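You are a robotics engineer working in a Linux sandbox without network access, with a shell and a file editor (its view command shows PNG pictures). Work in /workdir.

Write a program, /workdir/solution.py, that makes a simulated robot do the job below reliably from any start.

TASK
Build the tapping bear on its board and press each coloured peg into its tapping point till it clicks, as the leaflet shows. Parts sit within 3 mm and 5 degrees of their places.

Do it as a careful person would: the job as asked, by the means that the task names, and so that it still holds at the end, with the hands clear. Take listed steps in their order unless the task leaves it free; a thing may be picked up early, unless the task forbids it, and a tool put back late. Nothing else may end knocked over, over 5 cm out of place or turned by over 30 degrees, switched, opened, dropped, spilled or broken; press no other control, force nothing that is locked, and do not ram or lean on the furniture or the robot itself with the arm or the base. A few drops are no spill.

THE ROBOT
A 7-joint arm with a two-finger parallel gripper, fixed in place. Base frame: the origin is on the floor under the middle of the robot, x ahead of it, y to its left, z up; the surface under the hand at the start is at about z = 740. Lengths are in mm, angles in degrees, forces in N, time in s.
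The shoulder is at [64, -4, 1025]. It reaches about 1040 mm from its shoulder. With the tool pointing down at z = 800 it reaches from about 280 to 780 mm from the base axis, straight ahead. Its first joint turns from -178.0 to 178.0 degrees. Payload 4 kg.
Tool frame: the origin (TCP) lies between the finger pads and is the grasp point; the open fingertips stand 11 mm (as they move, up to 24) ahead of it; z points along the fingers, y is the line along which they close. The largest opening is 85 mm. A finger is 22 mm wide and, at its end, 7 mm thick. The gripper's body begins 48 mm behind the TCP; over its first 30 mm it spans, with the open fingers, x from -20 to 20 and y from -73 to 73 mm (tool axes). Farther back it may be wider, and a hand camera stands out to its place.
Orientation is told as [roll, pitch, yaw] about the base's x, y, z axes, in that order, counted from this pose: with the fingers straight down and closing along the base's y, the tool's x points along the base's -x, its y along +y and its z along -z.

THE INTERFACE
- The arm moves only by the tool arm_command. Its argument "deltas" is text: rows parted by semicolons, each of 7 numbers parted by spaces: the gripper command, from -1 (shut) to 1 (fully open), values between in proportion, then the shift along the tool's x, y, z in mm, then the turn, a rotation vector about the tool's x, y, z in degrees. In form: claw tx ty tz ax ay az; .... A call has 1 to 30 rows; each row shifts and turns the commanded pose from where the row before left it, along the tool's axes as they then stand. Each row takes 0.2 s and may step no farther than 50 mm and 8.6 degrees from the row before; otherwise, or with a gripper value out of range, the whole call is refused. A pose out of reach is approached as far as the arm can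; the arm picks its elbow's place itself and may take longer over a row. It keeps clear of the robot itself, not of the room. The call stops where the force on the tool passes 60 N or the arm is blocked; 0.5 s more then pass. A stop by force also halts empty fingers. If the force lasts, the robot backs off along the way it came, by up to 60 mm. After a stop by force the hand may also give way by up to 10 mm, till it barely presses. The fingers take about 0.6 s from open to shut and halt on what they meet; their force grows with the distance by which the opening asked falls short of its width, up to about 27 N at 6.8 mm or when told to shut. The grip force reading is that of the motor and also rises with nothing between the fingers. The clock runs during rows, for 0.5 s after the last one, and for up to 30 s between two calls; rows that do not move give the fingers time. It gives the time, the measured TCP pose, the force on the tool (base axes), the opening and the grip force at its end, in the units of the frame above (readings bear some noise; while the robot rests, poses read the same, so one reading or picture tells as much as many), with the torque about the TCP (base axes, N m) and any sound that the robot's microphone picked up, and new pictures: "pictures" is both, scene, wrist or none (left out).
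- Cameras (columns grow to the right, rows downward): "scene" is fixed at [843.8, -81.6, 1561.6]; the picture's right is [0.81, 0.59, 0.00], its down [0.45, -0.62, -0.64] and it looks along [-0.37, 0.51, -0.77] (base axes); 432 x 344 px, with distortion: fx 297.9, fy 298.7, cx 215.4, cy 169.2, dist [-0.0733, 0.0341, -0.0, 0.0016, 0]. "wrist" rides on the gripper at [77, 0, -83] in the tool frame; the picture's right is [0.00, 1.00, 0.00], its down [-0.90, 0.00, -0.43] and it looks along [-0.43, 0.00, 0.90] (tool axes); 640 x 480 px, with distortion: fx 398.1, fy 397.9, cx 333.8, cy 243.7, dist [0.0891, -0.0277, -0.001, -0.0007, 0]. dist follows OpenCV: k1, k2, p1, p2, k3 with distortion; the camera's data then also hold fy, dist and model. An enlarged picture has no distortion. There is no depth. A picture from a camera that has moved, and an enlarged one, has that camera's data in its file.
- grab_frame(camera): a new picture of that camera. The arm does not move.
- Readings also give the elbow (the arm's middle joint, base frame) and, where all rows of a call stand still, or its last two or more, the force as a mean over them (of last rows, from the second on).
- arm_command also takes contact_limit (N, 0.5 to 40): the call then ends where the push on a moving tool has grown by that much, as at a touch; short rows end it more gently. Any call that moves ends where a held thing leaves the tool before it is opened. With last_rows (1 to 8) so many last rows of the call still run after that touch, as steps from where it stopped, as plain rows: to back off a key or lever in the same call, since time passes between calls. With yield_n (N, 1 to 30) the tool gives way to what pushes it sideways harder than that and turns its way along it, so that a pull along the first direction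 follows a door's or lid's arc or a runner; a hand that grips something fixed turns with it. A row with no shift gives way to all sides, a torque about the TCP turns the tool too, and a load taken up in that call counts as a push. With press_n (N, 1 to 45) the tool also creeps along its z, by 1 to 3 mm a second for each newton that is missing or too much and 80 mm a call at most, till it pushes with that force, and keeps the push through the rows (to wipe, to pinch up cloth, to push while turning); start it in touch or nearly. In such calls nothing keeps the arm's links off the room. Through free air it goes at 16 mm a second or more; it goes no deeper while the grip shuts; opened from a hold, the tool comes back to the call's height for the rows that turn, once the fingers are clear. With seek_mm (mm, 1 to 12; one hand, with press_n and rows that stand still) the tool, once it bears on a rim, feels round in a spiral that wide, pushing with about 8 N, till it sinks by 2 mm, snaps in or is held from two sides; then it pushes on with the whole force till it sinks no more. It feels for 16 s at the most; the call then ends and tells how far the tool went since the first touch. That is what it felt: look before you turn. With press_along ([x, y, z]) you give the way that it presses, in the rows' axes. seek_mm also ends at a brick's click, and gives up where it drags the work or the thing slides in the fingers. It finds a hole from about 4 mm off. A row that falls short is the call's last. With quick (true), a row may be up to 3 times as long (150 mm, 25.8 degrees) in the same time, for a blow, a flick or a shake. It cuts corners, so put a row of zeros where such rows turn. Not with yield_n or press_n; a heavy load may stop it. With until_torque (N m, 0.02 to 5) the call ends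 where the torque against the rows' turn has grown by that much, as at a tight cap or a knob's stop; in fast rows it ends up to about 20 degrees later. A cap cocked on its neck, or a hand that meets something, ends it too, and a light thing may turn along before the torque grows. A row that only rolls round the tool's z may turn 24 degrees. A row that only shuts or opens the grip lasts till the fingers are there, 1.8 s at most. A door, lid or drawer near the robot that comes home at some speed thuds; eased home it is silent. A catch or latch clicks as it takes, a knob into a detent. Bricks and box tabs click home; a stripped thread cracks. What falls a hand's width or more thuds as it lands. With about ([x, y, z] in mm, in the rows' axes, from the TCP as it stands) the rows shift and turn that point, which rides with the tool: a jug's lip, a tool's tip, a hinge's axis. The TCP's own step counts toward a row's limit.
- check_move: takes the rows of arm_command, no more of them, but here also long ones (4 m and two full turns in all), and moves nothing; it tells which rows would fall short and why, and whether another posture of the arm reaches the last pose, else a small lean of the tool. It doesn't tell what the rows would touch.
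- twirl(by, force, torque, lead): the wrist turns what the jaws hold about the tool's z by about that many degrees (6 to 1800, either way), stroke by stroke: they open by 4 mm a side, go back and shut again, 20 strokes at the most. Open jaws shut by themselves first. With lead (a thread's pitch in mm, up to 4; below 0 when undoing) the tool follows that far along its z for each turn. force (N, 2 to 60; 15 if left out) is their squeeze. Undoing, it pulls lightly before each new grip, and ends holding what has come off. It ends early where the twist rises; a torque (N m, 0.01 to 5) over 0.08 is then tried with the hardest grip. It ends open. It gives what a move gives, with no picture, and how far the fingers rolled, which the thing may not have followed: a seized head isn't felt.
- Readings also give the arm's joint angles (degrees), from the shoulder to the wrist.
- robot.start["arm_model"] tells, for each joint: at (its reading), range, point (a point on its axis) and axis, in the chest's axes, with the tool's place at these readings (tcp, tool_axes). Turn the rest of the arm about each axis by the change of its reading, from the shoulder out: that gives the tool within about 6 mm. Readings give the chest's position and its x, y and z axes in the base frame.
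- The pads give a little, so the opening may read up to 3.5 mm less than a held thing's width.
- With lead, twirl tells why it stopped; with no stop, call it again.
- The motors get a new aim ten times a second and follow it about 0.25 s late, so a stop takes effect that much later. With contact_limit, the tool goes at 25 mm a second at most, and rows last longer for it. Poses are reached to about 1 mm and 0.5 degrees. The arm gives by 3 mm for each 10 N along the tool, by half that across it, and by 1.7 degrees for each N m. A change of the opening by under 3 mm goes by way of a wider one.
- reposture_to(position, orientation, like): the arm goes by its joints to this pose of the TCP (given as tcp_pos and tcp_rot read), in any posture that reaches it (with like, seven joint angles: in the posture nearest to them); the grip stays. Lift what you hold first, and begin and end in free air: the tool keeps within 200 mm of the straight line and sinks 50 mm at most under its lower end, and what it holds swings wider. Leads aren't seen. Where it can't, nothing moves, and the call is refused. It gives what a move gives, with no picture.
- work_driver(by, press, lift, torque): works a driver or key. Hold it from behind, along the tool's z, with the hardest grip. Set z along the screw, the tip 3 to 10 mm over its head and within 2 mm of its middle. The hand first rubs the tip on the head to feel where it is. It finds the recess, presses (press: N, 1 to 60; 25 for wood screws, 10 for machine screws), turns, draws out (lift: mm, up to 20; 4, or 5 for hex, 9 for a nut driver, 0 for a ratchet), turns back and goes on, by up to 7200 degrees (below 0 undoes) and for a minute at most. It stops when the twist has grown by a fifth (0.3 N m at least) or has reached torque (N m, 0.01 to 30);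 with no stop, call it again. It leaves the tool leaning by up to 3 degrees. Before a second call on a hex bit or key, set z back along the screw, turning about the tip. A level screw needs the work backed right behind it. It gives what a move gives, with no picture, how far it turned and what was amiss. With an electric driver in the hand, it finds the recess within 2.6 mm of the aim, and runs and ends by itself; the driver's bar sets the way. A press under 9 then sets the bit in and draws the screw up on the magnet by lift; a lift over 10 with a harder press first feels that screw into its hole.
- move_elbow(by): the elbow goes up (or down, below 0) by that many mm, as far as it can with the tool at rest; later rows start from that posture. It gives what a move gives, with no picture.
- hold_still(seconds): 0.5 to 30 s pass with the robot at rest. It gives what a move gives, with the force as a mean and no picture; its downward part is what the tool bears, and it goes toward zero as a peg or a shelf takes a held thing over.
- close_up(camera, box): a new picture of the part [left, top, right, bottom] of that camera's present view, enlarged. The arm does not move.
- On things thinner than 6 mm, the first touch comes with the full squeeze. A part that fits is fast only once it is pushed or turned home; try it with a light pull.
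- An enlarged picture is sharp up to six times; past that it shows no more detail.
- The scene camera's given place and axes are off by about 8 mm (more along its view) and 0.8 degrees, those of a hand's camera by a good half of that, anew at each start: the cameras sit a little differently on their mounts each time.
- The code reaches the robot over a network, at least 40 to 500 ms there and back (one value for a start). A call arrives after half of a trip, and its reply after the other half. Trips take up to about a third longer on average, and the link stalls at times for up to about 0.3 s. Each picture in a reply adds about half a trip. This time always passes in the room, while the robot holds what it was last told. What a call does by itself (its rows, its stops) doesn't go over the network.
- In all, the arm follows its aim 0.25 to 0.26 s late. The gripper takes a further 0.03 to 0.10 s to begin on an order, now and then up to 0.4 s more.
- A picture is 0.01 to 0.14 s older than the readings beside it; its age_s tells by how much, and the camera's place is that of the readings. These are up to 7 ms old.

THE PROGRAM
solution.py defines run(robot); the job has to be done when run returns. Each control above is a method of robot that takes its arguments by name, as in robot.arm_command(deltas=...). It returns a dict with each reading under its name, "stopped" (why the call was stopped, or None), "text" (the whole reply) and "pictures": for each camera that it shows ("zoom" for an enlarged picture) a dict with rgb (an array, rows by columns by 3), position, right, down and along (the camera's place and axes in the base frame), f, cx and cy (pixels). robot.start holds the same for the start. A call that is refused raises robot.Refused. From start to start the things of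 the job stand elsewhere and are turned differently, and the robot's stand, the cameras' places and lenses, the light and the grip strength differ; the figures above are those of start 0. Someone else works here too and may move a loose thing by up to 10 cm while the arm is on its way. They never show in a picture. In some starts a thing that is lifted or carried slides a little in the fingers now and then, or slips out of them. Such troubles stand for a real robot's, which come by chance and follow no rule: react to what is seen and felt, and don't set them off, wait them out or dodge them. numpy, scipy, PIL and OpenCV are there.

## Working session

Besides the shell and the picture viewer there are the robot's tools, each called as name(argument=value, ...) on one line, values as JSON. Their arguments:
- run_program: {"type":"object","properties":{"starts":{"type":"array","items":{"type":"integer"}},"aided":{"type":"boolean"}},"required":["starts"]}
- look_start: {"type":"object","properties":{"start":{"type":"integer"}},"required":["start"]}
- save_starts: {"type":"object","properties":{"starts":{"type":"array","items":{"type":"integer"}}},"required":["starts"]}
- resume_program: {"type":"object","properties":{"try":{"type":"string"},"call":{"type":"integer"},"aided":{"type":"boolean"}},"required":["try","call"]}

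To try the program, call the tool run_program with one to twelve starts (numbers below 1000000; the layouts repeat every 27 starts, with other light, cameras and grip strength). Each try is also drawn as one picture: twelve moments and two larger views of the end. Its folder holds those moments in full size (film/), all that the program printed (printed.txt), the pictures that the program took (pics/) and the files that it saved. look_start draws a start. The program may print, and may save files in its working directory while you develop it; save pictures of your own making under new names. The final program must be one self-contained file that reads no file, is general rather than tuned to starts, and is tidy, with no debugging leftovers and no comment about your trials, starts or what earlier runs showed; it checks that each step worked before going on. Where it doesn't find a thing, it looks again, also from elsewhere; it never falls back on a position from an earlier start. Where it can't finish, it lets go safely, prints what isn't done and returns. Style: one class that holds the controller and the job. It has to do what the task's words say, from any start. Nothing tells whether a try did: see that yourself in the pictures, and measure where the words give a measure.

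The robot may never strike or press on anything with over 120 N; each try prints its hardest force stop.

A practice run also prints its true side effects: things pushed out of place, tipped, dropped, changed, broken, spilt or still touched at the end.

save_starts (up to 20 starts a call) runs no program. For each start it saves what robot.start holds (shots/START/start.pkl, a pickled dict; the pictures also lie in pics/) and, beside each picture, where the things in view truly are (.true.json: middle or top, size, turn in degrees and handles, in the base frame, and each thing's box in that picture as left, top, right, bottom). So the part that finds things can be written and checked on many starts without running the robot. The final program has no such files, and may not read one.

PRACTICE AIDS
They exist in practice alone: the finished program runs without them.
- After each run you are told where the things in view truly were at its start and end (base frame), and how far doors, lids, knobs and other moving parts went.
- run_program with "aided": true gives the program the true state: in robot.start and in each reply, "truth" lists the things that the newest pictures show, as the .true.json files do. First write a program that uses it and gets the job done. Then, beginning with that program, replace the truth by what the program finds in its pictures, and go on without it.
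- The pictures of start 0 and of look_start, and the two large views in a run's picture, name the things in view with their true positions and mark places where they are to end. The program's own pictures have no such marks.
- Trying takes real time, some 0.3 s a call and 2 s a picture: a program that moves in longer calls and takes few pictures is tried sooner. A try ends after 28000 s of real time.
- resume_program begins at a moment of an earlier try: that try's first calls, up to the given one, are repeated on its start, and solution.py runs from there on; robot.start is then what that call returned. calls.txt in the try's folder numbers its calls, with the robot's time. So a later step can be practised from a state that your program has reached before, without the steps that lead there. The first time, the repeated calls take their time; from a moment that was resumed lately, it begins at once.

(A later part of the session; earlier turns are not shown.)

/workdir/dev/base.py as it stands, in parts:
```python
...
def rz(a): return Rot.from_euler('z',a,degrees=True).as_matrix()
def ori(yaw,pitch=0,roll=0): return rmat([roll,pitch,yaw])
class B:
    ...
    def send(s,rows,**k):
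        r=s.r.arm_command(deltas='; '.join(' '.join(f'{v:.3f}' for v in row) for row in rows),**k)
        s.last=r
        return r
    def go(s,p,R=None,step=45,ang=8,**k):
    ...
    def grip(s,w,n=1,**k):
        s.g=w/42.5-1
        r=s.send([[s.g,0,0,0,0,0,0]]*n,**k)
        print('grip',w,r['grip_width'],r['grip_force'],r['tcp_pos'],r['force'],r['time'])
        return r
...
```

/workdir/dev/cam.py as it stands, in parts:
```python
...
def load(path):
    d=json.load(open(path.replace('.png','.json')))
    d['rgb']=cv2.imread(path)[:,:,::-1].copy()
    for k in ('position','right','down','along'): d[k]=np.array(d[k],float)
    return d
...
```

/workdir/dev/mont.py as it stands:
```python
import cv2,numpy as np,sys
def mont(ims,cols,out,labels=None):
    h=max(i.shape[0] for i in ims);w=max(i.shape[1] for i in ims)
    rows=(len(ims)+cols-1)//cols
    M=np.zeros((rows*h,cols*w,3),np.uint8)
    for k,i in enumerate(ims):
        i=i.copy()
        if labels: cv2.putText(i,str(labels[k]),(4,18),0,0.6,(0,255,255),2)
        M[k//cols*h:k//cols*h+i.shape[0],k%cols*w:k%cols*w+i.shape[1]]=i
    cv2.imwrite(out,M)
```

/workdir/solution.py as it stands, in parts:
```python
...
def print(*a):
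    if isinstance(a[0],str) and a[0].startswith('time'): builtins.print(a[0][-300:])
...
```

run_program(starts=[1,3,4,6,8,9,12,14,15,20,25,17], aided=true)

```text
start 1: the program ran to its end; ended at 24 s after 16 calls; force stops 0; side effects: none; picture: runs/007_start1/film.png
truly, at the start (base frame, mm): bear board middle [447.0, 421.0, 754.0], turned -44.0 degrees; bear body middle [670.0, 316.0, 754.0], turned -41.0 degrees; bear head middle [348.0, 695.0, 754.0], turned -41.0 degrees; bear arm middle [565.0, 259.0, 748.0], turned -42.0 degrees; bear arm middle [263.0, 539.0, 748.0], turned -41.0 degrees; bear leg middle [214.0, 483.0, 748.0], turned 158.0 degrees; bear leg middle [156.0, 583.0, 748.0], turned 177.0 degrees; red peg middle [673.0, 94.0, 755.0], turned 91.0 degrees; orange peg middle [716.0, 171.0, 755.0], turned 105.0 degrees; yellow peg middle [572.0, 69.0, 755.0], turned 155.0 degrees; green peg middle [723.0, 247.0, 755.0], turned -7.0 degrees; blue peg middle [603.0, 88.0, 755.0], turned -42.0 degrees; purple peg middle [508.0, 111.0, 755.0], turned -164.0 degrees; pink peg middle [623.0, 209.0, 755.0], turned 118.0 degrees; white peg middle [646.0, 175.0, 755.0], turned 29.0 degrees; peg block middle [534.0, 173.0, 748.0], turned -45.0 degrees
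truly, at the end (base frame, mm): bear board middle [447.0, 421.0, 754.0], turned -44.0 degrees; bear body middle [670.0, 316.0, 754.0], turned -41.0 degrees; bear head middle [348.0, 695.0, 754.0], turned -41.0 degrees; bear arm middle [565.0, 259.0, 748.0], turned -42.0 degrees; bear arm middle [263.0, 539.0, 748.0], turned -41.0 degrees; bear leg middle [214.0, 483.0, 748.0], turned 158.0 degrees; bear leg middle [156.0, 583.0, 748.0], turned 177.0 degrees; red peg middle [673.0, 94.0, 755.0], turned 91.0 degrees; orange peg middle [716.0, 171.0, 755.0], turned 105.0 degrees; yellow peg middle [572.0, 69.0, 755.0], turned 155.0 degrees; green peg middle [723.0, 247.0, 755.0], turned -7.0 degrees; blue peg middle [603.0, 88.0, 755.0], turned -42.0 degrees; purple peg middle [508.0, 111.0, 755.0], turned -164.0 degrees; pink peg middle [623.0, 209.0, 755.0], turned 118.0 degrees; white peg middle [646.0, 175.0, 755.0], turned 29.0 degrees; leaflet middle [672.0, 683.0, 873.0], turned -39.0 degrees
5.3]
out of reach, approached as far as the arm can: row 9 (row 9: joint 1 at its end (1 is at the shoulder); short by 10.0 mm and 0.0 degrees)
joints allow a turn about the tool's z of: [270.0, -80.0]
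chest position: [0.1, 0.0, 1024.7]
chest axes: [[1.0, 0.0, 0.0], [0.0, 1.0, 0.0], [0.0, 0.0, 1.0]]
23.9]
out of reach, approached as far as the arm can: row 1 (row 1: joint 1 at its end (1 is at the shoulder); short by 9.0 mm and 6.0 degrees)
joints allow a turn about the tool's z of: [270.0, -80.0]
chest position: [0.1, 0.0, 1024.7]
chest axes: [[1.0, 0.0, 0.0], [0.0, 1.0, 0.0], [0.0, 0.0, 1.0]]
t of reach, approached as far as the arm can: row 1 (row 1: joint 1 at its end (1 is at the shoulder); short by 4.0 mm and 4.0 degrees)
joints allow a turn about the tool's z of: [270.0, -80.0]
chest position: [0.1, -0.1, 1024.7]
chest axes: [[1.0, 0.0, 0.0], [0.0, 1.0, 0.0001], [0.0, -0.0001, 1.0]]
.4]
out of reach, approached as far as the arm can: row 1 (row 1: joint 1 at its end (1 is at the shoulder); short by 42.0 mm and 0.0 degrees)
joints allow a turn about the tool's z of: [130.0, -220.0]
chest position: [0.1, 0.0, 1024.7]
chest axes: [[1.0, 0.0, 0.0], [0.0, 1.0, 0.0], [0.0, 0.0, 1.0]]
 of reach, approached as far as the arm can: row 6 (row 6: joint 1 at its end (1 is at the shoulder); short by 45.0 mm and 1.0 degrees)
joints allow a turn about the tool's z of: [130.0, -220.0]
chest position: [0.1, 0.0, 1024.7]
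chest axes: [[1.0, 0.0001, 0.0], [-0.0001, 1.0, 0.0], [0.0, 0.0, 1.0]]

start 3: the program ran to its end; ended at 32 s after 16 calls; force stops 0; side effects: none; picture: runs/007_start3/film.png
truly, at the start (base frame, mm): bear board middle [452.0, 458.0, 754.0], turned -41.0 degrees; bear body middle [679.0, 346.0, 754.0], turned -141.0 degrees; bear head middle [341.0, 708.0, 754.0], turned -46.0 degrees; bear arm middle [608.0, 236.0, 748.0], turned -74.0 degrees; bear arm middle [283.0, 585.0, 748.0], turned 96.0 degrees; bear leg middle [213.0, 508.0, 748.0], turned -124.0 degrees; bear leg middle [120.0, 571.0, 748.0], turned 86.0 degrees; red peg middle [412.0, 218.0, 755.0], turned 164.0 degrees; orange peg middle [497.0, 109.0, 755.0], turned 99.0 degrees; yellow peg middle [582.0, 37.0, 755.0], turned -97.0 degrees; green peg middle [757.0, 181.0, 755.0], turned 126.0 degrees; blue peg middle [650.0, 136.0, 755.0], turned 146.0 degrees; purple peg middle [570.0, 329.0, 755.0], turned -146.0 degrees; pink peg middle [621.0, 49.0, 755.0], turned 119.0 degrees; white peg middle [536.0, 77.0, 755.0], turned 130.0 degrees
truly, at the end (base frame, mm): bear board middle [452.0, 458.0, 754.0], turned -41.0 degrees; bear body middle [679.0, 346.0, 754.0], turned -141.0 degrees; bear head middle [341.0, 708.0, 754.0], turned -46.0 degrees; bear arm middle [608.0, 236.0, 748.0], turned -74.0 degrees; bear arm middle [283.0, 585.0, 748.0], turned 96.0 degrees; bear leg middle [213.0, 508.0, 748.0], turned -124.0 degrees; bear leg middle [120.0, 571.0, 748.0], turned 86.0 degrees; red peg middle [412.0, 218.0, 755.0], turned 164.0 degrees; orange peg middle [497.0, 109.0, 755.0], turned 99.0 degrees; yellow peg middle [582.0, 37.0, 755.0], turned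 -97.0 degrees; green peg middle [757.0, 181.0, 755.0], turned 126.0 degrees; blue peg middle [650.0, 136.0, 755.0], turned 146.0 degrees; purple peg middle [570.0, 329.0, 755.0], turned -146.0 degrees; pink peg middle [621.0, 49.0, 755.0], turned 119.0 degrees; white peg middle [536.0, 77.0, 755.0], turned 130.0 degrees; leaflet middle [689.0, 692.0, 873.0], turned -47.0 degrees
-0.01, -0.02]
grip_width: 85.0
grip_force: 0.1
joint angles: [27.7, 33.3, 24.2, 66.0, -29.5, 67.9, 47.7]
elbow: [270.9, 102.1, 1374.1]
joints allow a turn about the tool's z of: [240.0, -170.0]
chest position: [0.0, -0.0, 1024.7]
chest axes: [[1.0, -0.0001, 0.0], [0.0001, 1.0, 0.0], [0.0, 0.0, 1.0]]
[-0.02, -0.03, 0.03]
grip_width: 85.0
grip_force: 0.1
joint angles: [67.1, 33.4, 28.5, 82.8, -32.4, 29.9, 23.7]
elbow: [159.2, 214.0, 1375.0]
joints allow a turn about the tool's z of: [220.0, -220.0]
chest position: [0.0, -0.0, 1024.7]
chest axes: [[1.0, 0.0, 0.0], [0.0, 1.0, 0.0], [0.0, 0.0, 1.0]]

start 4: the program ran to its end; ended at 32 s after 16 calls; force stops 0; side effects: none; picture: runs/007_start4/film.png
truly, at the start (base frame, mm): bear board middle [641.0, 289.0, 754.0], turned -91.0 degrees; bear body middle [767.0, 62.0, 754.0], turned 179.0 degrees; bear head middle [720.0, 555.0, 754.0], turned -94.0 degrees; bear arm middle [730.0, -57.0, 748.0], turned 25.0 degrees; bear arm middle [540.0, 662.0, 748.0], turned -81.0 degrees; bear leg middle [599.0, 540.0, 748.0], turned 82.0 degrees; bear leg middle [495.0, 529.0, 748.0], turned 51.0 degrees; red peg middle [646.0, 46.0, 755.0], turned 10.0 degrees; orange peg middle [499.0, -126.0, 755.0], turned 83.0 degrees; yellow peg middle [536.0, -57.0, 755.0], turned -176.0 degrees; green peg middle [434.0, 181.0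, 755.0], turned -154.0 degrees; blue peg middle [603.0, 54.0, 755.0], turned -146.0 degrees; purple peg middle [450.0, 369.0, 755.0], turned -173.0 degrees; pink peg middle [640.0, -43.0, 755.0], turned 72.0 degrees; white peg middle [605.0, 120.0, 755.0], turned -169.0 degrees; peg block middle [500.0, 45.0, 748.0], turned -90.0 degrees
truly, at the end (base frame, mm): bear board middle [641.0, 289.0, 754.0], turned -91.0 degrees; bear body middle [767.0, 62.0, 754.0], turned 179.0 degrees; bear head middle [720.0, 555.0, 754.0], turned -94.0 degrees; bear arm middle [730.0, -57.0, 748.0], turned 25.0 degrees; bear arm middle [540.0, 662.0, 748.0], turned -81.0 degrees; bear leg middle [599.0, 540.0, 748.0], turned 82.0 degrees; bear leg middle [495.0, 529.0, 748.0], turned 51.0 degrees; red peg middle [646.0, 46.0, 755.0], turned 10.0 degrees; orange peg middle [499.0, -126.0, 755.0], turned 83.0 degrees; yellow peg middle [536.0, -57.0, 755.0], turned -176.0 degrees; green peg middle [434.0, 181.0, 755.0], turned -154.0 degrees; purple peg middle [450.0, 369.0, 755.0], turned -173.0 degrees; white peg middle [605.0, 120.0, 755.0], turned -169.0 degrees; leaflet middle [952.0, 390.0, 873.0], turned -86.0 degrees; peg block middle [500.0, 45.0, 748.0], turned -90.0 degrees
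.5]
out of reach, approached as far as the arm can: row 6 (row 6: joint 4 at its end (1 is at the shoulder); short by 18.0 mm and 0.0 degrees)
joints allow a turn about the tool's z of: [130.0, -220.0]
chest position: [0.0, 0.1, 1024.8]
chest axes: [[1.0, 0.0, 0.0], [0.0, 1.0, 0.0], [0.0, 0.0, 1.0]]
 0.05]
grip_width: 85.2
grip_force: 0.1
joint angles: [52.5, 44.1, 45.6, 68.4, -19.1, 40.3, -17.0]
elbow: [246.9, 231.2, 1322.4]
joints allow a turn about the tool's z of: [180.0, -230.0]
chest position: [0.0, 0.1, 1024.8]
chest axes: [[1.0, 0.0001, 0.0], [-0.0001, 1.0, 0.0001], [0.0, -0.0001, 1.0]]

start 6: the program ran to its end; ended at 32 s after 16 calls; force stops 0; side effects: none; picture: runs/007_start6/film.png
truly, at the start (base frame, mm): bear board middle [516.0, 361.0, 754.0], turned -45.0 degrees; bear body middle [771.0, 244.0, 754.0], turned 114.0 degrees; bear head middle [442.0, 728.0, 754.0], turned -41.0 degrees; bear arm middle [663.0, 147.0, 748.0], turned -42.0 degrees; bear arm middle [343.0, 588.0, 748.0], turned 61.0 degrees; bear leg middle [254.0, 442.0, 748.0], turned -154.0 degrees; bear leg middle [218.0, 571.0, 748.0], turned -48.0 degrees; red peg middle [711.0, 447.0, 755.0], turned 51.0 degrees; orange peg middle [673.0, 17.0, 755.0], turned 11.0 degrees; yellow peg middle [595.0, 41.0, 755.0], turned -146.0 degrees; green peg middle [629.0, 242.0, 755.0], turned 3.0 degrees; blue peg middle [560.0, 72.0, 755.0], turned 51.0 degrees; purple peg middle [429.0, 172.0, 755.0], turned -66.0 degrees; pink peg middle [613.0, 202.0, 755.0], turned -36.0 degrees; white peg middle [540.0, 151.0, 755.0], turned 60.0 degrees; peg block middle [605.0, 103.0, 748.0], turned -45.0 degrees
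truly, at the end (base frame, mm): bear board middle [516.0, 361.0, 754.0], turned -45.0 degrees; bear body middle [771.0, 244.0, 754.0], turned 114.0 degrees; bear head middle [442.0, 728.0, 754.0], turned -41.0 degrees; bear arm middle [663.0, 147.0, 748.0], turned -42.0 degrees; bear arm middle [343.0, 588.0, 748.0], turned 61.0 degrees; bear leg middle [254.0, 442.0, 748.0], turned -154.0 degrees; bear leg middle [218.0, 571.0, 748.0], turned -48.0 degrees; red peg middle [711.0, 447.0, 755.0], turned 51.0 degrees; orange peg middle [673.0, 17.0, 755.0], turned 11.0 degrees; yellow peg middle [595.0, 41.0, 755.0], turned -146.0 degrees; green peg middle [629.0, 242.0, 755.0], turned 3.0 degrees; blue peg middle [560.0, 72.0, 755.0], turned 51.0 degrees; purple peg middle [429.0, 172.0, 755.0], turned -66.0 degrees; pink peg middle [613.0, 202.0, 755.0], turned -36.0 degrees; white peg middle [540.0, 151.0, 755.0], turned 60.0 degrees; leaflet middle [768.0, 577.0, 873.0], turned -48.0 degrees

start 8: the program ran to its end; ended at 28 s after 16 calls; force stops 0; side effects: none; picture: runs/007_start8/film.png
truly, at the start (base frame, mm): bear board middle [410.0, 467.0, 754.0], turned -45.0 degrees; bear body middle [595.0, 327.0, 754.0], turned 43.0 degrees; bear head middle [309.0, 735.0, 754.0], turned -46.0 degrees; bear arm middle [698.0, 229.0, 748.0], turned -33.0 degrees; bear arm middle [181.0, 668.0, 748.0], turned -65.0 degrees; bear leg middle [228.0, 573.0, 748.0], turned -141.0 degrees; bear leg middle [117.0, 587.0, 748.0], turned 137.0 degrees; red peg middle [576.0, 231.0, 755.0], turned 153.0 degrees; orange peg middle [340.0, 274.0, 755.0], turned 159.0 degrees; yellow peg middle [749.0, 498.0, 755.0], turned -108.0 degrees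; green peg middle [623.0, 86.0, 755.0], turned 55.0 degrees; blue peg middle [625.0, 143.0, 755.0], turned 162.0 degrees; purple peg middle [164.0, 535.0, 755.0], turned 38.0 degrees; pink peg middle [582.0, 134.0, 755.0], turned 124.0 degrees; white peg middle [614.0, 211.0, 755.0], turned -12.0 degrees; peg block middle [499.0, 209.0, 748.0], turned -45.0 degrees
truly, at the end (base frame, mm): bear board middle [410.0, 467.0, 754.0], turned -45.0 degrees; bear body middle [595.0, 327.0, 754.0], turned 43.0 degrees; bear head middle [309.0, 735.0, 754.0], turned -46.0 degrees; bear arm middle [698.0, 229.0, 748.0], turned -33.0 degrees; bear arm middle [181.0, 668.0, 748.0], turned -65.0 degrees; bear leg middle [228.0, 573.0, 748.0], turned -141.0 degrees; bear leg middle [117.0, 587.0, 748.0], turned 137.0 degrees; red peg middle [576.0, 231.0, 755.0], turned 153.0 degrees; orange peg middle [340.0, 274.0, 755.0], turned 159.0 degrees; yellow peg middle [749.0, 498.0, 755.0], turned -108.0 degrees; green peg middle [623.0, 86.0, 755.0], turned 55.0 degrees; blue peg middle [625.0, 143.0, 755.0], turned 162.0 degrees; purple peg middle [164.0, 535.0, 755.0], turned 38.0 degrees; pink peg middle [582.0, 134.0, 755.0], turned 124.0 degrees; white peg middle [614.0, 211.0, 755.0], turned -12.0 degrees; leaflet middle [641.0, 737.0, 873.0], turned -53.0 degrees

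start 9: the program ran to its end; ended at 32 s after 16 calls; force stops 0; side effects: none; picture: runs/007_start9/film.png
truly, at the start (base frame, mm): bear board middle [481.0, 467.0, 754.0], turned -45.0 degrees; bear body middle [724.0, 351.0, 754.0], turned -47.0 degrees; bear head middle [375.0, 727.0, 754.0], turned -56.0 degrees; bear arm middle [606.0, 302.0, 748.0], turned -17.0 degrees; bear arm middle [258.0, 655.0, 748.0], turned -56.0 degrees; bear leg middle [243.0, 539.0, 748.0], turned -114.0 degrees; bear leg middle [157.0, 616.0, 748.0], turned -123.0 degrees; red peg middle [653.0, 220.0, 755.0], turned -35.0 degrees; orange peg middle [719.0, 109.0, 755.0], turned 169.0 degrees; yellow peg middle [653.0, 156.0, 755.0], turned 143.0 degrees; green peg middle [807.0, 505.0, 755.0], turned -147.0 degrees; blue peg middle [750.0, 226.0, 755.0], turned 106.0 degrees; purple peg middle [717.0, 203.0, 755.0], turned 84.0 degrees; pink peg middle [331.0, 342.0, 755.0], turned 148.0 degrees; white peg middle [610.0, 103.0, 755.0], turned -128.0 degrees; peg block middle [569.0, 209.0, 748.0], turned -45.0 degrees
truly, at the end (base frame, mm): bear board middle [481.0, 467.0, 754.0], turned -45.0 degrees; bear body middle [724.0, 351.0, 754.0], turned -47.0 degrees; bear head middle [375.0, 727.0, 754.0], turned -56.0 degrees; bear arm middle [606.0, 302.0, 748.0], turned -17.0 degrees; bear arm middle [258.0, 655.0, 748.0], turned -56.0 degrees; bear leg middle [243.0, 539.0, 748.0], turned -114.0 degrees; bear leg middle [157.0, 616.0, 748.0], turned -123.0 degrees; red peg middle [653.0, 220.0, 755.0], turned -35.0 degrees; orange peg middle [719.0, 109.0, 755.0], turned 169.0 degrees; yellow peg middle [653.0, 156.0, 755.0], turned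 143.0 degrees; green peg middle [807.0, 505.0, 755.0], turned -147.0 degrees; blue peg middle [750.0, 226.0, 755.0], turned 106.0 degrees; purple peg middle [717.0, 203.0, 755.0], turned 84.0 degrees; pink peg middle [331.0, 342.0, 755.0], turned 148.0 degrees; white peg middle [610.0, 103.0, 755.0], turned -128.0 degrees; leaflet middle [684.0, 732.0, 873.0], turned -37.0 degrees
e: [-0.01, -0.03, 0.0]
grip_width: 85.4
grip_force: 0.1
joint angles: [87.7, 37.2, 14.6, 59.6, 3.1, 65.3, -33.2]
elbow: [76.3, 253.5, 1361.2]
joints allow a turn about the tool's z of: [160.0, -230.0]
chest position: [0.2, -0.1, 1024.8]
chest axes: [[1.0, 0.0, 0.0], [0.0, 1.0, 0.0], [0.0, 0.0, 1.0]]
 -0.01, -0.02]
grip_width: 85.4
grip_force: 0.0
joint angles: [20.5, 32.7, 10.3, 65.0, -19.0, 65.0, 37.5]
elbow: [276.8, 73.0, 1377.2]
joints allow a turn about the tool's z of: [230.0, -180.0]
chest position: [0.2, -0.1, 1024.8]
chest axes: [[1.0, -0.0001, 0.0], [0.0001, 1.0, 0.0], [0.0, 0.0, 1.0]]
: [0.01, 0.03, 0.01]
grip_width: 85.4
grip_force: 0.1
joint angles: [58.8, 35.0, 18.3, 77.9, -17.9, 28.9, 10.1]
elbow: [191.7, 204.9, 1366.4]
joints allow a turn about the tool's z of: [210.0, -220.0]
chest position: [0.2, -0.1, 1024.8]
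chest axes: [[1.0, 0.0, 0.0], [0.0, 1.0, 0.0], [0.0, 0.0, 1.0]]

start 12: the program ran to its end; ended at 29 s after 16 calls; force stops 0; side effects: none; picture: runs/007_start12/film.png
truly, at the start (base frame, mm): bear board middle [416.0, 413.0, 754.0], turned -43.0 degrees; bear body middle [626.0, 289.0, 754.0], turned -36.0 degrees; bear head middle [373.0, 746.0, 754.0], turned 74.0 degrees; bear arm middle [516.0, 223.0, 748.0], turned 129.0 degrees; bear arm middle [244.0, 557.0, 748.0], turned 136.0 degrees; bear leg middle [156.0, 450.0, 748.0], turned -138.0 degrees; bear leg middle [71.0, 567.0, 748.0], turned 146.0 degrees; red peg middle [578.0, 147.0, 755.0], turned -62.0 degrees; orange peg middle [447.0, 114.0, 755.0], turned -106.0 degrees; yellow peg middle [585.0, 44.0, 755.0], turned 9.0 degrees; green peg middle [556.0, 56.0, 747.0], turned 54.0 degrees; blue peg middle [643.0, 145.0, 755.0], turned -52.0 degrees; purple peg middle [316.0, 242.0, 755.0], turned 72.0 degrees; pink peg middle [551.0, 3.0, 755.0], turned 100.0 degrees; white peg middle [416.0, 155.0, 755.0], turned -71.0 degrees; peg block middle [499.0, 138.0, 748.0], turned -45.0 degrees
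truly, at the end (base frame, mm): bear board middle [416.0, 413.0, 754.0], turned -43.0 degrees; bear body middle [626.0, 289.0, 754.0], turned -36.0 degrees; bear head middle [373.0, 746.0, 754.0], turned 74.0 degrees; bear arm middle [516.0, 223.0, 748.0], turned 129.0 degrees; bear arm middle [244.0, 557.0, 748.0], turned 136.0 degrees; bear leg middle [156.0, 450.0, 748.0], turned -138.0 degrees; bear leg middle [71.0, 567.0, 748.0], turned 146.0 degrees; red peg middle [578.0, 147.0, 755.0], turned -62.0 degrees; orange peg middle [447.0, 114.0, 755.0], turned -106.0 degrees; yellow peg middle [585.0, 44.0, 755.0], turned 9.0 degrees; green peg middle [556.0, 56.0, 747.0], turned 54.0 degrees; blue peg middle [643.0, 145.0, 755.0], turned -52.0 degrees; purple peg middle [316.0, 242.0, 755.0], turned 72.0 degrees; pink peg middle [551.0, 3.0, 755.0], turned 100.0 degrees; white peg middle [416.0, 155.0, 755.0], turned -71.0 degrees; leaflet middle [678.0, 581.0, 873.0], turned -44.0 degrees

start 14: the program ran to its end; ended at 29 s after 16 calls; force stops 0; side effects: none; picture: runs/007_start14/film.png
truly, at the start (base frame, mm): bear board middle [495.0, 398.0, 754.0], turned -42.0 degrees; bear body middle [719.0, 301.0, 754.0], turned -36.0 degrees; bear head middle [367.0, 641.0, 754.0], turned -61.0 degrees; bear arm middle [654.0, 206.0, 748.0], turned -40.0 degrees; bear arm middle [287.0, 531.0, 748.0], turned 135.0 degrees; bear leg middle [259.0, 443.0, 748.0], turned -136.0 degrees; bear leg middle [203.0, 501.0, 748.0], turned -143.0 degrees; red peg middle [552.0, 74.0, 755.0], turned -126.0 degrees; orange peg middle [616.0, 185.0, 747.0], turned -45.0 degrees; yellow peg middle [589.0, 20.0, 755.0], turned -5.0 degrees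; green peg middle [741.0, 108.0, 755.0], turned -55.0 degrees; blue peg middle [748.0, 190.0, 755.0], turned 2.0 degrees; purple peg middle [573.0, 225.0, 755.0], turned 122.0 degrees; pink peg middle [445.0, 179.0, 755.0], turned -135.0 degrees; white peg middle [718.0, 67.0, 755.0], turned -80.0 degrees; peg block middle [569.0, 138.0, 748.0], turned -45.0 degrees
truly, at the end (base frame, mm): bear board middle [495.0, 398.0, 754.0], turned -42.0 degrees; bear body middle [719.0, 301.0, 754.0], turned -36.0 degrees; bear head middle [367.0, 641.0, 754.0], turned -61.0 degrees; bear arm middle [654.0, 206.0, 748.0], turned -40.0 degrees; bear arm middle [287.0, 531.0, 748.0], turned 135.0 degrees; bear leg middle [259.0, 443.0, 748.0], turned -136.0 degrees; bear leg middle [203.0, 501.0, 748.0], turned -143.0 degrees; red peg middle [552.0, 74.0, 755.0], turned -126.0 degrees; orange peg middle [616.0, 185.0, 747.0], turned -45.0 degrees; yellow peg middle [589.0, 20.0, 755.0], turned -5.0 degrees; green peg middle [741.0, 108.0, 755.0], turned -55.0 degrees; blue peg middle [748.0, 190.0, 755.0], turned 2.0 degrees; purple peg middle [573.0, 225.0, 755.0], turned 122.0 degrees; pink peg middle [445.0, 179.0, 755.0], turned -135.0 degrees; white peg middle [718.0, 67.0, 755.0], turned -80.0 degrees; leaflet middle [648.0, 705.0, 873.0], turned -35.0 degrees

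start 15: the program ran to its end; ended at 31 s after 16 calls; force stops 0; side effects: none; picture: runs/007_start15/film.png
truly, at the start (base frame, mm): bear board middle [670.0, 240.0, 754.0], turned -90.0 degrees; bear body middle [714.0, 11.0, 754.0], turned 20.0 degrees; bear head middle [755.0, 497.0, 754.0], turned -104.0 degrees; bear arm middle [582.0, -150.0, 748.0], turned -6.0 degrees; bear arm middle [631.0, 570.0, 748.0], turned 84.0 degrees; bear leg middle [564.0, 475.0, 748.0], turned -164.0 degrees; bear leg middle [532.0, 563.0, 748.0], turned -174.0 degrees; red peg middle [786.0, -116.0, 755.0], turned -130.0 degrees; orange peg middle [482.0, 138.0, 755.0], turned 5.0 degrees; yellow peg middle [610.0, 50.0, 755.0], turned -156.0 degrees; green peg middle [477.0, -2.0, 755.0], turned 150.0 degrees; blue peg middle [523.0, -102.0, 755.0], turned -153.0 degrees; purple peg middle [702.0, -133.0, 755.0], turned 93.0 degrees; pink peg middle [516.0, 77.0, 755.0], turned -27.0 degrees; white peg middle [482.0, 75.0, 755.0], turned -101.0 degrees; peg block middle [550.0, -5.0, 748.0], turned -90.0 degrees
truly, at the end (base frame, mm): bear board middle [670.0, 240.0, 754.0], turned -90.0 degrees; bear body middle [714.0, 11.0, 754.0], turned 20.0 degrees; bear head middle [755.0, 497.0, 754.0], turned -104.0 degrees; bear arm middle [582.0, -150.0, 748.0], turned -6.0 degrees; bear arm middle [631.0, 570.0, 748.0], turned 84.0 degrees; bear leg middle [564.0, 475.0, 748.0], turned -164.0 degrees; bear leg middle [532.0, 563.0, 748.0], turned -174.0 degrees; red peg middle [786.0, -116.0, 755.0], turned -130.0 degrees; orange peg middle [482.0, 138.0, 755.0], turned 5.0 degrees; yellow peg middle [610.0, 50.0, 755.0], turned -156.0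 degrees; green peg middle [477.0, -2.0, 755.0], turned 150.0 degrees; blue peg middle [523.0, -102.0, 755.0], turned -153.0 degrees; purple peg middle [702.0, -133.0, 755.0], turned 93.0 degrees; pink peg middle [516.0, 77.0, 755.0], turned -27.0 degrees; white peg middle [482.0, 75.0, 755.0], turned -101.0 degrees; leaflet middle [971.0, 270.0, 873.0], turned -93.0 degrees
7]
out of reach, approached as far as the arm can: row 7 (row 7: joint 4 at its end (1 is at the shoulder); short by 27.0 mm and 0.0 degrees)
joints allow a turn about the tool's z of: [130.0, -220.0]
chest position: [0.0, -0.2, 1024.8]
chest axes: [[1.0, 0.0, 0.0], [0.0, 1.0, 0.0], [0.0, 0.0, 1.0]]

start 20: the program ran to its end; ended at 32 s after 16 calls; force stops 0; side effects: none; picture: runs/007_start20/film.png
truly, at the start (base frame, mm): bear board middle [494.0, 476.0, 754.0], turned -46.0 degrees; bear body middle [744.0, 359.0, 754.0], turned -120.0 degrees; bear head middle [359.0, 713.0, 754.0], turned -56.0 degrees; bear arm middle [631.0, 278.0, 748.0], turned -41.0 degrees; bear arm middle [267.0, 619.0, 748.0], turned 137.0 degrees; bear leg middle [232.0, 530.0, 748.0], turned -139.0 degrees; bear leg middle [173.0, 602.0, 748.0], turned -122.0 degrees; red peg middle [675.0, 211.0, 755.0], turned -69.0 degrees; orange peg middle [453.0, 254.0, 755.0], turned -56.0 degrees; yellow peg middle [509.0, 187.0, 755.0], turned -127.0 degrees; green peg middle [722.0, 147.0, 755.0], turned -95.0 degrees; blue peg middle [601.0, 347.0, 755.0], turned -135.0 degrees; purple peg middle [722.0, 215.0, 755.0], turned -146.0 degrees; pink peg middle [759.0, 230.0, 755.0], turned -89.0 degrees; white peg middle [537.0, 302.0, 747.0], turned -140.0 degrees
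truly, at the end (base frame, mm): bear board middle [494.0, 476.0, 754.0], turned -46.0 degrees; bear body middle [744.0, 359.0, 754.0], turned -120.0 degrees; bear head middle [359.0, 713.0, 754.0], turned -56.0 degrees; bear arm middle [631.0, 278.0, 748.0], turned -41.0 degrees; bear arm middle [267.0, 619.0, 748.0], turned 137.0 degrees; bear leg middle [232.0, 530.0, 748.0], turned -139.0 degrees; bear leg middle [173.0, 602.0, 748.0], turned -122.0 degrees; red peg middle [675.0, 211.0, 755.0], turned -69.0 degrees; orange peg middle [453.0, 254.0, 755.0], turned -56.0 degrees; yellow peg middle [509.0, 187.0, 755.0], turned -127.0 degrees; green peg middle [722.0, 147.0, 755.0], turned -95.0 degrees; blue peg middle [601.0, 347.0, 755.0], turned -135.0 degrees; purple peg middle [722.0, 215.0, 755.0], turned -146.0 degrees; pink peg middle [759.0, 230.0, 755.0], turned -89.0 degrees; white peg middle [537.0, 302.0, 747.0], turned -140.0 degrees; leaflet middle [730.0, 725.0, 873.0], turned -30.0 degrees

start 25: the program ran to its end; ended at 35 s after 16 calls; force stops 0; side effects: none; picture: runs/007_start25/film.png
truly, at the start (base frame, mm): bear board middle [520.0, 190.0, 754.0], turned -90.0 degrees; bear body middle [688.0, -75.0, 754.0], turned 71.0 degrees; bear head middle [647.0, 438.0, 754.0], turned -95.0 degrees; bear arm middle [512.0, -125.0, 748.0], turned 173.0 degrees; bear arm middle [492.0, 475.0, 748.0], turned 82.0 degrees; bear leg middle [386.0, 411.0, 748.0], turned -172.0 degrees; bear leg middle [390.0, 527.0, 748.0], turned 123.0 degrees; red peg middle [330.0, 124.0, 755.0], turned -153.0 degrees; orange peg middle [330.0, -20.0, 755.0], turned 113.0 degrees; yellow peg middle [482.0, -54.0, 755.0],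 turned 133.0 degrees; green peg middle [502.0, -19.0, 755.0], turned -2.0 degrees; blue peg middle [542.0, 18.0, 755.0], turned 116.0 degrees; purple peg middle [706.0, 187.0, 755.0], turned -66.0 degrees; pink peg middle [370.0, -154.0, 755.0], turned 105.0 degrees; white peg middle [526.0, -62.0, 755.0], turned 99.0 degrees; blue plug middle [581.0, -248.0, 746.0], turned -90.0 degrees
truly, at the end (base frame, mm): bear board middle [520.0, 190.0, 754.0], turned -90.0 degrees; bear body middle [688.0, -75.0, 754.0], turned 71.0 degrees; bear head middle [647.0, 438.0, 754.0], turned -95.0 degrees; bear arm middle [512.0, -125.0, 748.0], turned 173.0 degrees; bear arm middle [492.0, 475.0, 748.0], turned 82.0 degrees; bear leg middle [386.0, 411.0, 748.0], turned -172.0 degrees; bear leg middle [390.0, 527.0, 748.0], turned 123.0 degrees; red peg middle [330.0, 124.0, 755.0], turned -153.0 degrees; orange peg middle [330.0, -20.0, 755.0], turned 113.0 degrees; yellow peg middle [482.0, -54.0, 755.0], turned 133.0 degrees; green peg middle [502.0, -19.0, 755.0], turned -2.0 degrees; blue peg middle [542.0, 18.0, 755.0], turned 116.0 degrees; purple peg middle [706.0, 187.0, 755.0], turned -66.0 degrees; pink peg middle [370.0, -154.0, 755.0], turned 105.0 degrees; white peg middle [526.0, -62.0, 755.0], turned 99.0 degrees; leaflet middle [836.0, 229.0, 873.0], turned -90.0 degrees
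ut of reach, approached as far as the arm can: row 11 (row 11: joint 6, 7 at its end (1 is at the shoulder); short by 21.0 mm and 2.0 degrees)
joints allow a turn about the tool's z of: [0.0, -360.0]
chest position: [-0.2, -0.1, 1024.9]
chest axes: [[1.0, 0.0, 0.0], [0.0, 1.0, 0.0], [0.0, 0.0, 1.0]]
]
out of reach, approached as far as the arm can: row 1 (row 1: joint 6, 7 at its end (1 is at the shoulder); short by 8.0 mm and 7.0 degrees)
joints allow a turn about the tool's z of: [0.0, -360.0]
chest position: [-0.2, -0.1, 1024.9]
chest axes: [[1.0, 0.0, 0.0], [0.0, 1.0, 0.0], [0.0, 0.0, 1.0]]

start 17: the program ran to its end; ended at 33 s after 16 calls; force stops 0; side effects: none; picture: runs/007_start17/film.png
truly, at the start (base frame, mm): bear board middle [406.0, 408.0, 754.0], turned -48.0 degrees; bear body middle [648.0, 289.0, 754.0], turned -31.0 degrees; bear head middle [281.0, 637.0, 754.0], turned -49.0 degrees; bear arm middle [572.0, 199.0, 748.0], turned -61.0 degrees; bear arm middle [198.0, 514.0, 748.0], turned 134.0 degrees; bear leg middle [141.0, 465.0, 748.0], turned -136.0 degrees; bear leg middle [108.0, 575.0, 748.0], turned 50.0 degrees; red peg middle [638.0, 152.0, 755.0], turned 87.0 degrees; orange peg middle [568.0, 17.0, 755.0], turned 89.0 degrees; yellow peg middle [341.0, 192.0, 755.0], turned 149.0 degrees; green peg middle [455.0, 110.0, 755.0], turned 136.0 degrees; blue peg middle [695.0, 162.0, 755.0], turned -107.0 degrees; purple peg middle [642.0, 50.0, 755.0], turned -143.0 degrees; pink peg middle [506.0, 259.0, 755.0], turned 5.0 degrees; white peg middle [617.0, 77.0, 755.0], turned 37.0 degrees
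truly, at the end (base frame, mm): bear board middle [406.0, 408.0, 754.0], turned -48.0 degrees; bear body middle [648.0, 289.0, 754.0], turned -31.0 degrees; bear head middle [281.0, 637.0, 754.0], turned -49.0 degrees; bear arm middle [572.0, 199.0, 748.0], turned -61.0 degrees; bear arm middle [198.0, 514.0, 748.0], turned 134.0 degrees; bear leg middle [141.0, 465.0, 748.0], turned -136.0 degrees; bear leg middle [108.0, 575.0, 748.0], turned 50.0 degrees; orange peg middle [568.0, 17.0, 755.0], turned 89.0 degrees; yellow peg middle [341.0, 192.0, 755.0], turned 149.0 degrees; green peg middle [455.0, 110.0, 755.0], turned 136.0 degrees; pink peg middle [506.0, 259.0, 755.0], turned 5.0 degrees; white peg middle [617.0, 77.0, 755.0], turned 37.0 degrees; leaflet middle [703.0, 604.0, 873.0], turned -59.0 degrees; peg block middle [499.0, 138.0, 748.0], turned -45.0 degrees
```

```bash
cd /workdir; python3 -c "
import sys,pickle;sys.path.insert(0,'dev')
from mont import *
for s in range(30):
    d=pickle.load(open(f'shots/{s}/start.pkl','rb')); print(s,np.round(d['joint angles']).astype(int),end='; ')
ims=[];lab=[]
for s in [3,4,6,8,9,12,14,15,20,17]:
    st,L=pickle.load(open(f'runs/007_start{s}/log.pkl','rb'))
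    for i in (4,5):
        ims.append(cv2.resize(L[i][1]['pictures']['wrist']['rgb'][:,:,::-1],None,fx=.72,fy=.72,interpolation=cv2.INTER_AREA));lab.append(s)
mont(ims,4,'dev/m1.png',lab)
"
```

```text
0 [ 46  15  -3  84   1  82 131]; 1 [125 -43  86  96  43  88 138]; 2 [ 60  16  -4  80   1  83 116]; 3 [ 74  18   0  92   0  70 106]; 4 [ 27  17 -12  80   4  84 141]; 5 [  2  29 -39  81  18  76 139]; 6 [ 37  23  -8  86   3  71 134]; 7 [ 76  16  -3  94   1  70 100]; 8 [ 56  20   0  91   0  68 123]; 9 [ 16  28 -24  73  11  82 140]; 10 [ 73  25  -2  87   1  68 105]; 11 [132 -41  86  91  41  92 134]; 12 [ 42  16  -7  89   2  75 131]; 13 [ 27  25 -14  70   6  85 140]; 14 [ -1  26 -38  79  16  80 144]; 15 [-33  24 -66  84  22  86 147]; 16 [ 33  23 -11  83   4  74 135]; 17 [88 21  1 85  0 74 92]; 18 [ 45  22  -7  89   3  69 128]; 19 [122 -48  78  94  47  96 137]; 20 [ 78  17  -2  97   1  66 100]; 21 [ 45  16  -6  89   2  76 128]; 22 [ 34  16 -10  99   3  66 136]; 23 [-21  23 -58  88  20  80 142]; 24 [ 84  19   5  80  -2  81 100]; 25 [ -10   28   35   76  -16   81 -136]; 26 [83 21  2 80 -1 80 98]; 27 [ 14  28 -25  74  12  81 141]; 28 [118 -46  79  93  46  96 143]; 29 [ 78   7  -1  92   0  81 102]; 
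```

View /workdir/dev/m1.png

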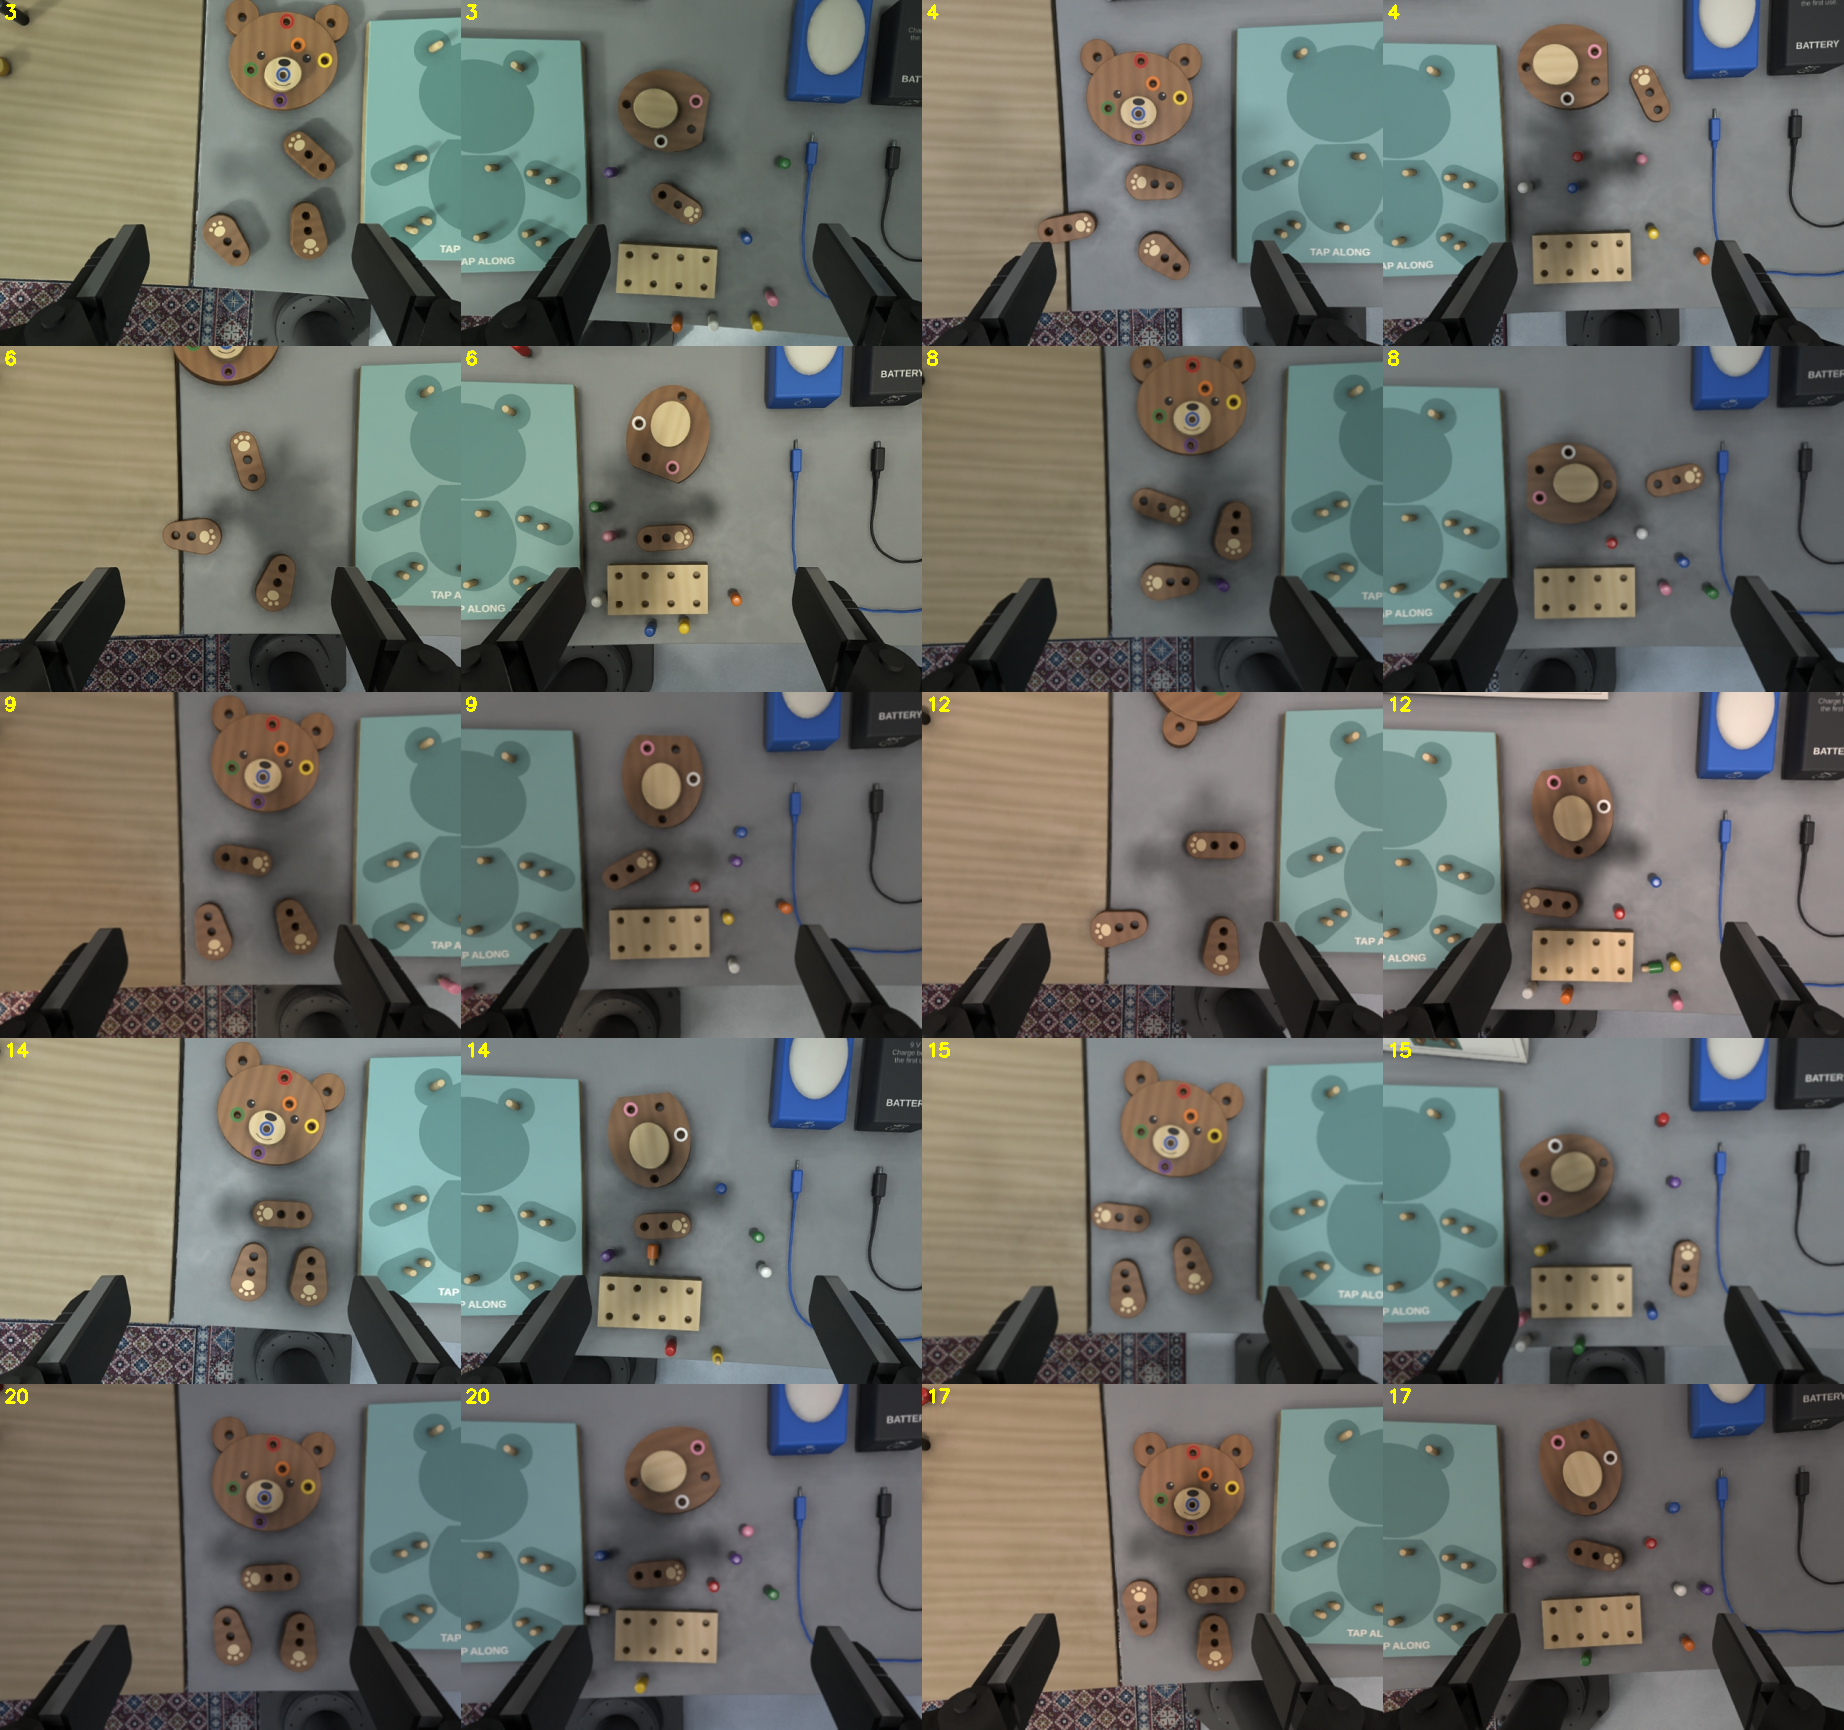

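```bash
cd /workdir; cat dev/base.py > solution.py; cat >> solution.py <<'E'
def tip(w): return 10.8+np.sqrt(57.5**2-(w/2-5.5)**2)-44
def run(robot):
    b=B(robot)
    def st(tag,n=2,pic='none'):
        r=b.send([[b.g,0,0,0,0,0,0]]*n,pictures=pic);print(tag,r['tcp_pos'],r['tcp_rot'],r['force'],r['torque'],r['grip_width'],r['grip_force'],r['time']);return r
    def sound(r): print([l for l in r['text'].split('\n') if not l.split(':')[0] in ('time','tcp_pos','tcp_rot','force','torque','grip_width','grip_force','joint angles','elbow','chest position','chest axes') and not l.startswith('joints allow')], [k for k in r if 'sound' in k or 'hear' in k])
    def szoom():
        c=robot.start['pictures']['scene'];q=b.p+[0,0,70]-c['position'];u=c['cx']+c['f']*(q@c['right'])/(q@c['along']);v=c['cy']+c['f']*(q@c['down'])/(q@c['along'])
        robot.close_up(camera='scene',box=[int(u-64),int(v-48),int(u+64),int(v+48)])
    b.go([480,300,1050],ori(-54,30));b.go([600,250,1080],ori(-144,45));szoom()
    b.grip(20);szoom()
    b.go([480,300,1050],ori(-54,0));b.go([550,300,1050],ori(-54,0));szoom()
    b.go([550,300,950],ori(-120,20))
    bo=np.array([475.11,462.63,740]);Rb=rz(-41.14)
    def pp(P,ya,goal,grip,w,psi,t,wo):
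        P=np.array(P);R=ori(ya+psi,t)
        G=P+rz(ya)@grip   # fingertip middle
        p=G-R[:,2]*tip(w)
        b.grip(wo)
        b.go(p+[0,0,60],R);b.go(p+[0,0,10],step=20);b.go(p,step=4);st('at')
        b.grip(0);st('closed',pic='wrist')
        b.go(p+[0,0,50],step=15);st('lifted',pic='wrist')
        R2=ori(-41.14+psi,t);G2=bo+Rb@(np.array(goal)+grip);p2=G2-R2[:,2]*tip(w)
        b.go(p2+[0,0,36],R2,step=25,ang=6);b.go(p2+[0,0,19],step=8);r=st('above',pic='wrist')
        for i in range(3):
            b.go(b.p+(p2+[0,0,19]-r['tcp_pos']));r=st('corr')
        r=b.go(b.p-[0,0,22],step=2,contact_limit=8);sound(r);r=st('down',pic='wrist');print('want',p2)
        sound(b.grip(wo));b.go(b.p+[0,0,70],step=20);st('done',pic='wrist')
    pp([787.92,383.17,740],-30.53,[0.48,-56.66,14],np.array([0,-3,16+5.8]),52,-90,25,70)
    b.go([450,450,900],ori(-41,0));b.go([350,550,900],ori(50,10))
E
python3 - <<'E'
s=open('/workdir/solution.py').read()
s=s.replace("b.go([450,450,900],ori(-41,0));b.go([350,550,900],ori(50,10))","""b.go([450,450,900],ori(-41,0))
    # peg into the body's white ring
    b.grip(34);R=ori(-131,0);p=np.array([704.6,147.5,740+13+24.2])
    b.go(p+[0,0,60],R);b.go(p+[0,0,25]);st('peg',pic='wrist');b.go(p,step=8);st('at',pic='wrist');robot.close_up(camera='wrist',box=[234,220,434,370])
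    b.grip(0);st('closed');b.go(p+[0,0,60],step=15);st('lift',pic='wrist');robot.close_up(camera='wrist',box=[234,220,434,370])
    h=bo+Rb@np.array([.48+42.63,-56.66+5.33,30]);p2=h+[0,0,13+24.2]
    b.go(p2+[0,0,35]);b.go(p2+[0,0,4],step=10);r=st('above')
    b.go(b.p+(p2+[0,0,4]-r['tcp_pos']));r=st('corr',pic='wrist');robot.close_up(camera='wrist',box=[234,220,434,370])
    for i in range(16):
        r=b.go(b.p-[0,0,1.5]);sound(r)
        if abs(r['force'][2])>35: break
    st('end',pic='wrist');b.grip(26);b.go(b.p+[0,0,50]);st('up',pic='wrist');robot.close_up(camera='wrist',box=[234,140,434,290])
""")
open('/workdir/solution.py','w').write(s)
E
```

```text
(no output)
```

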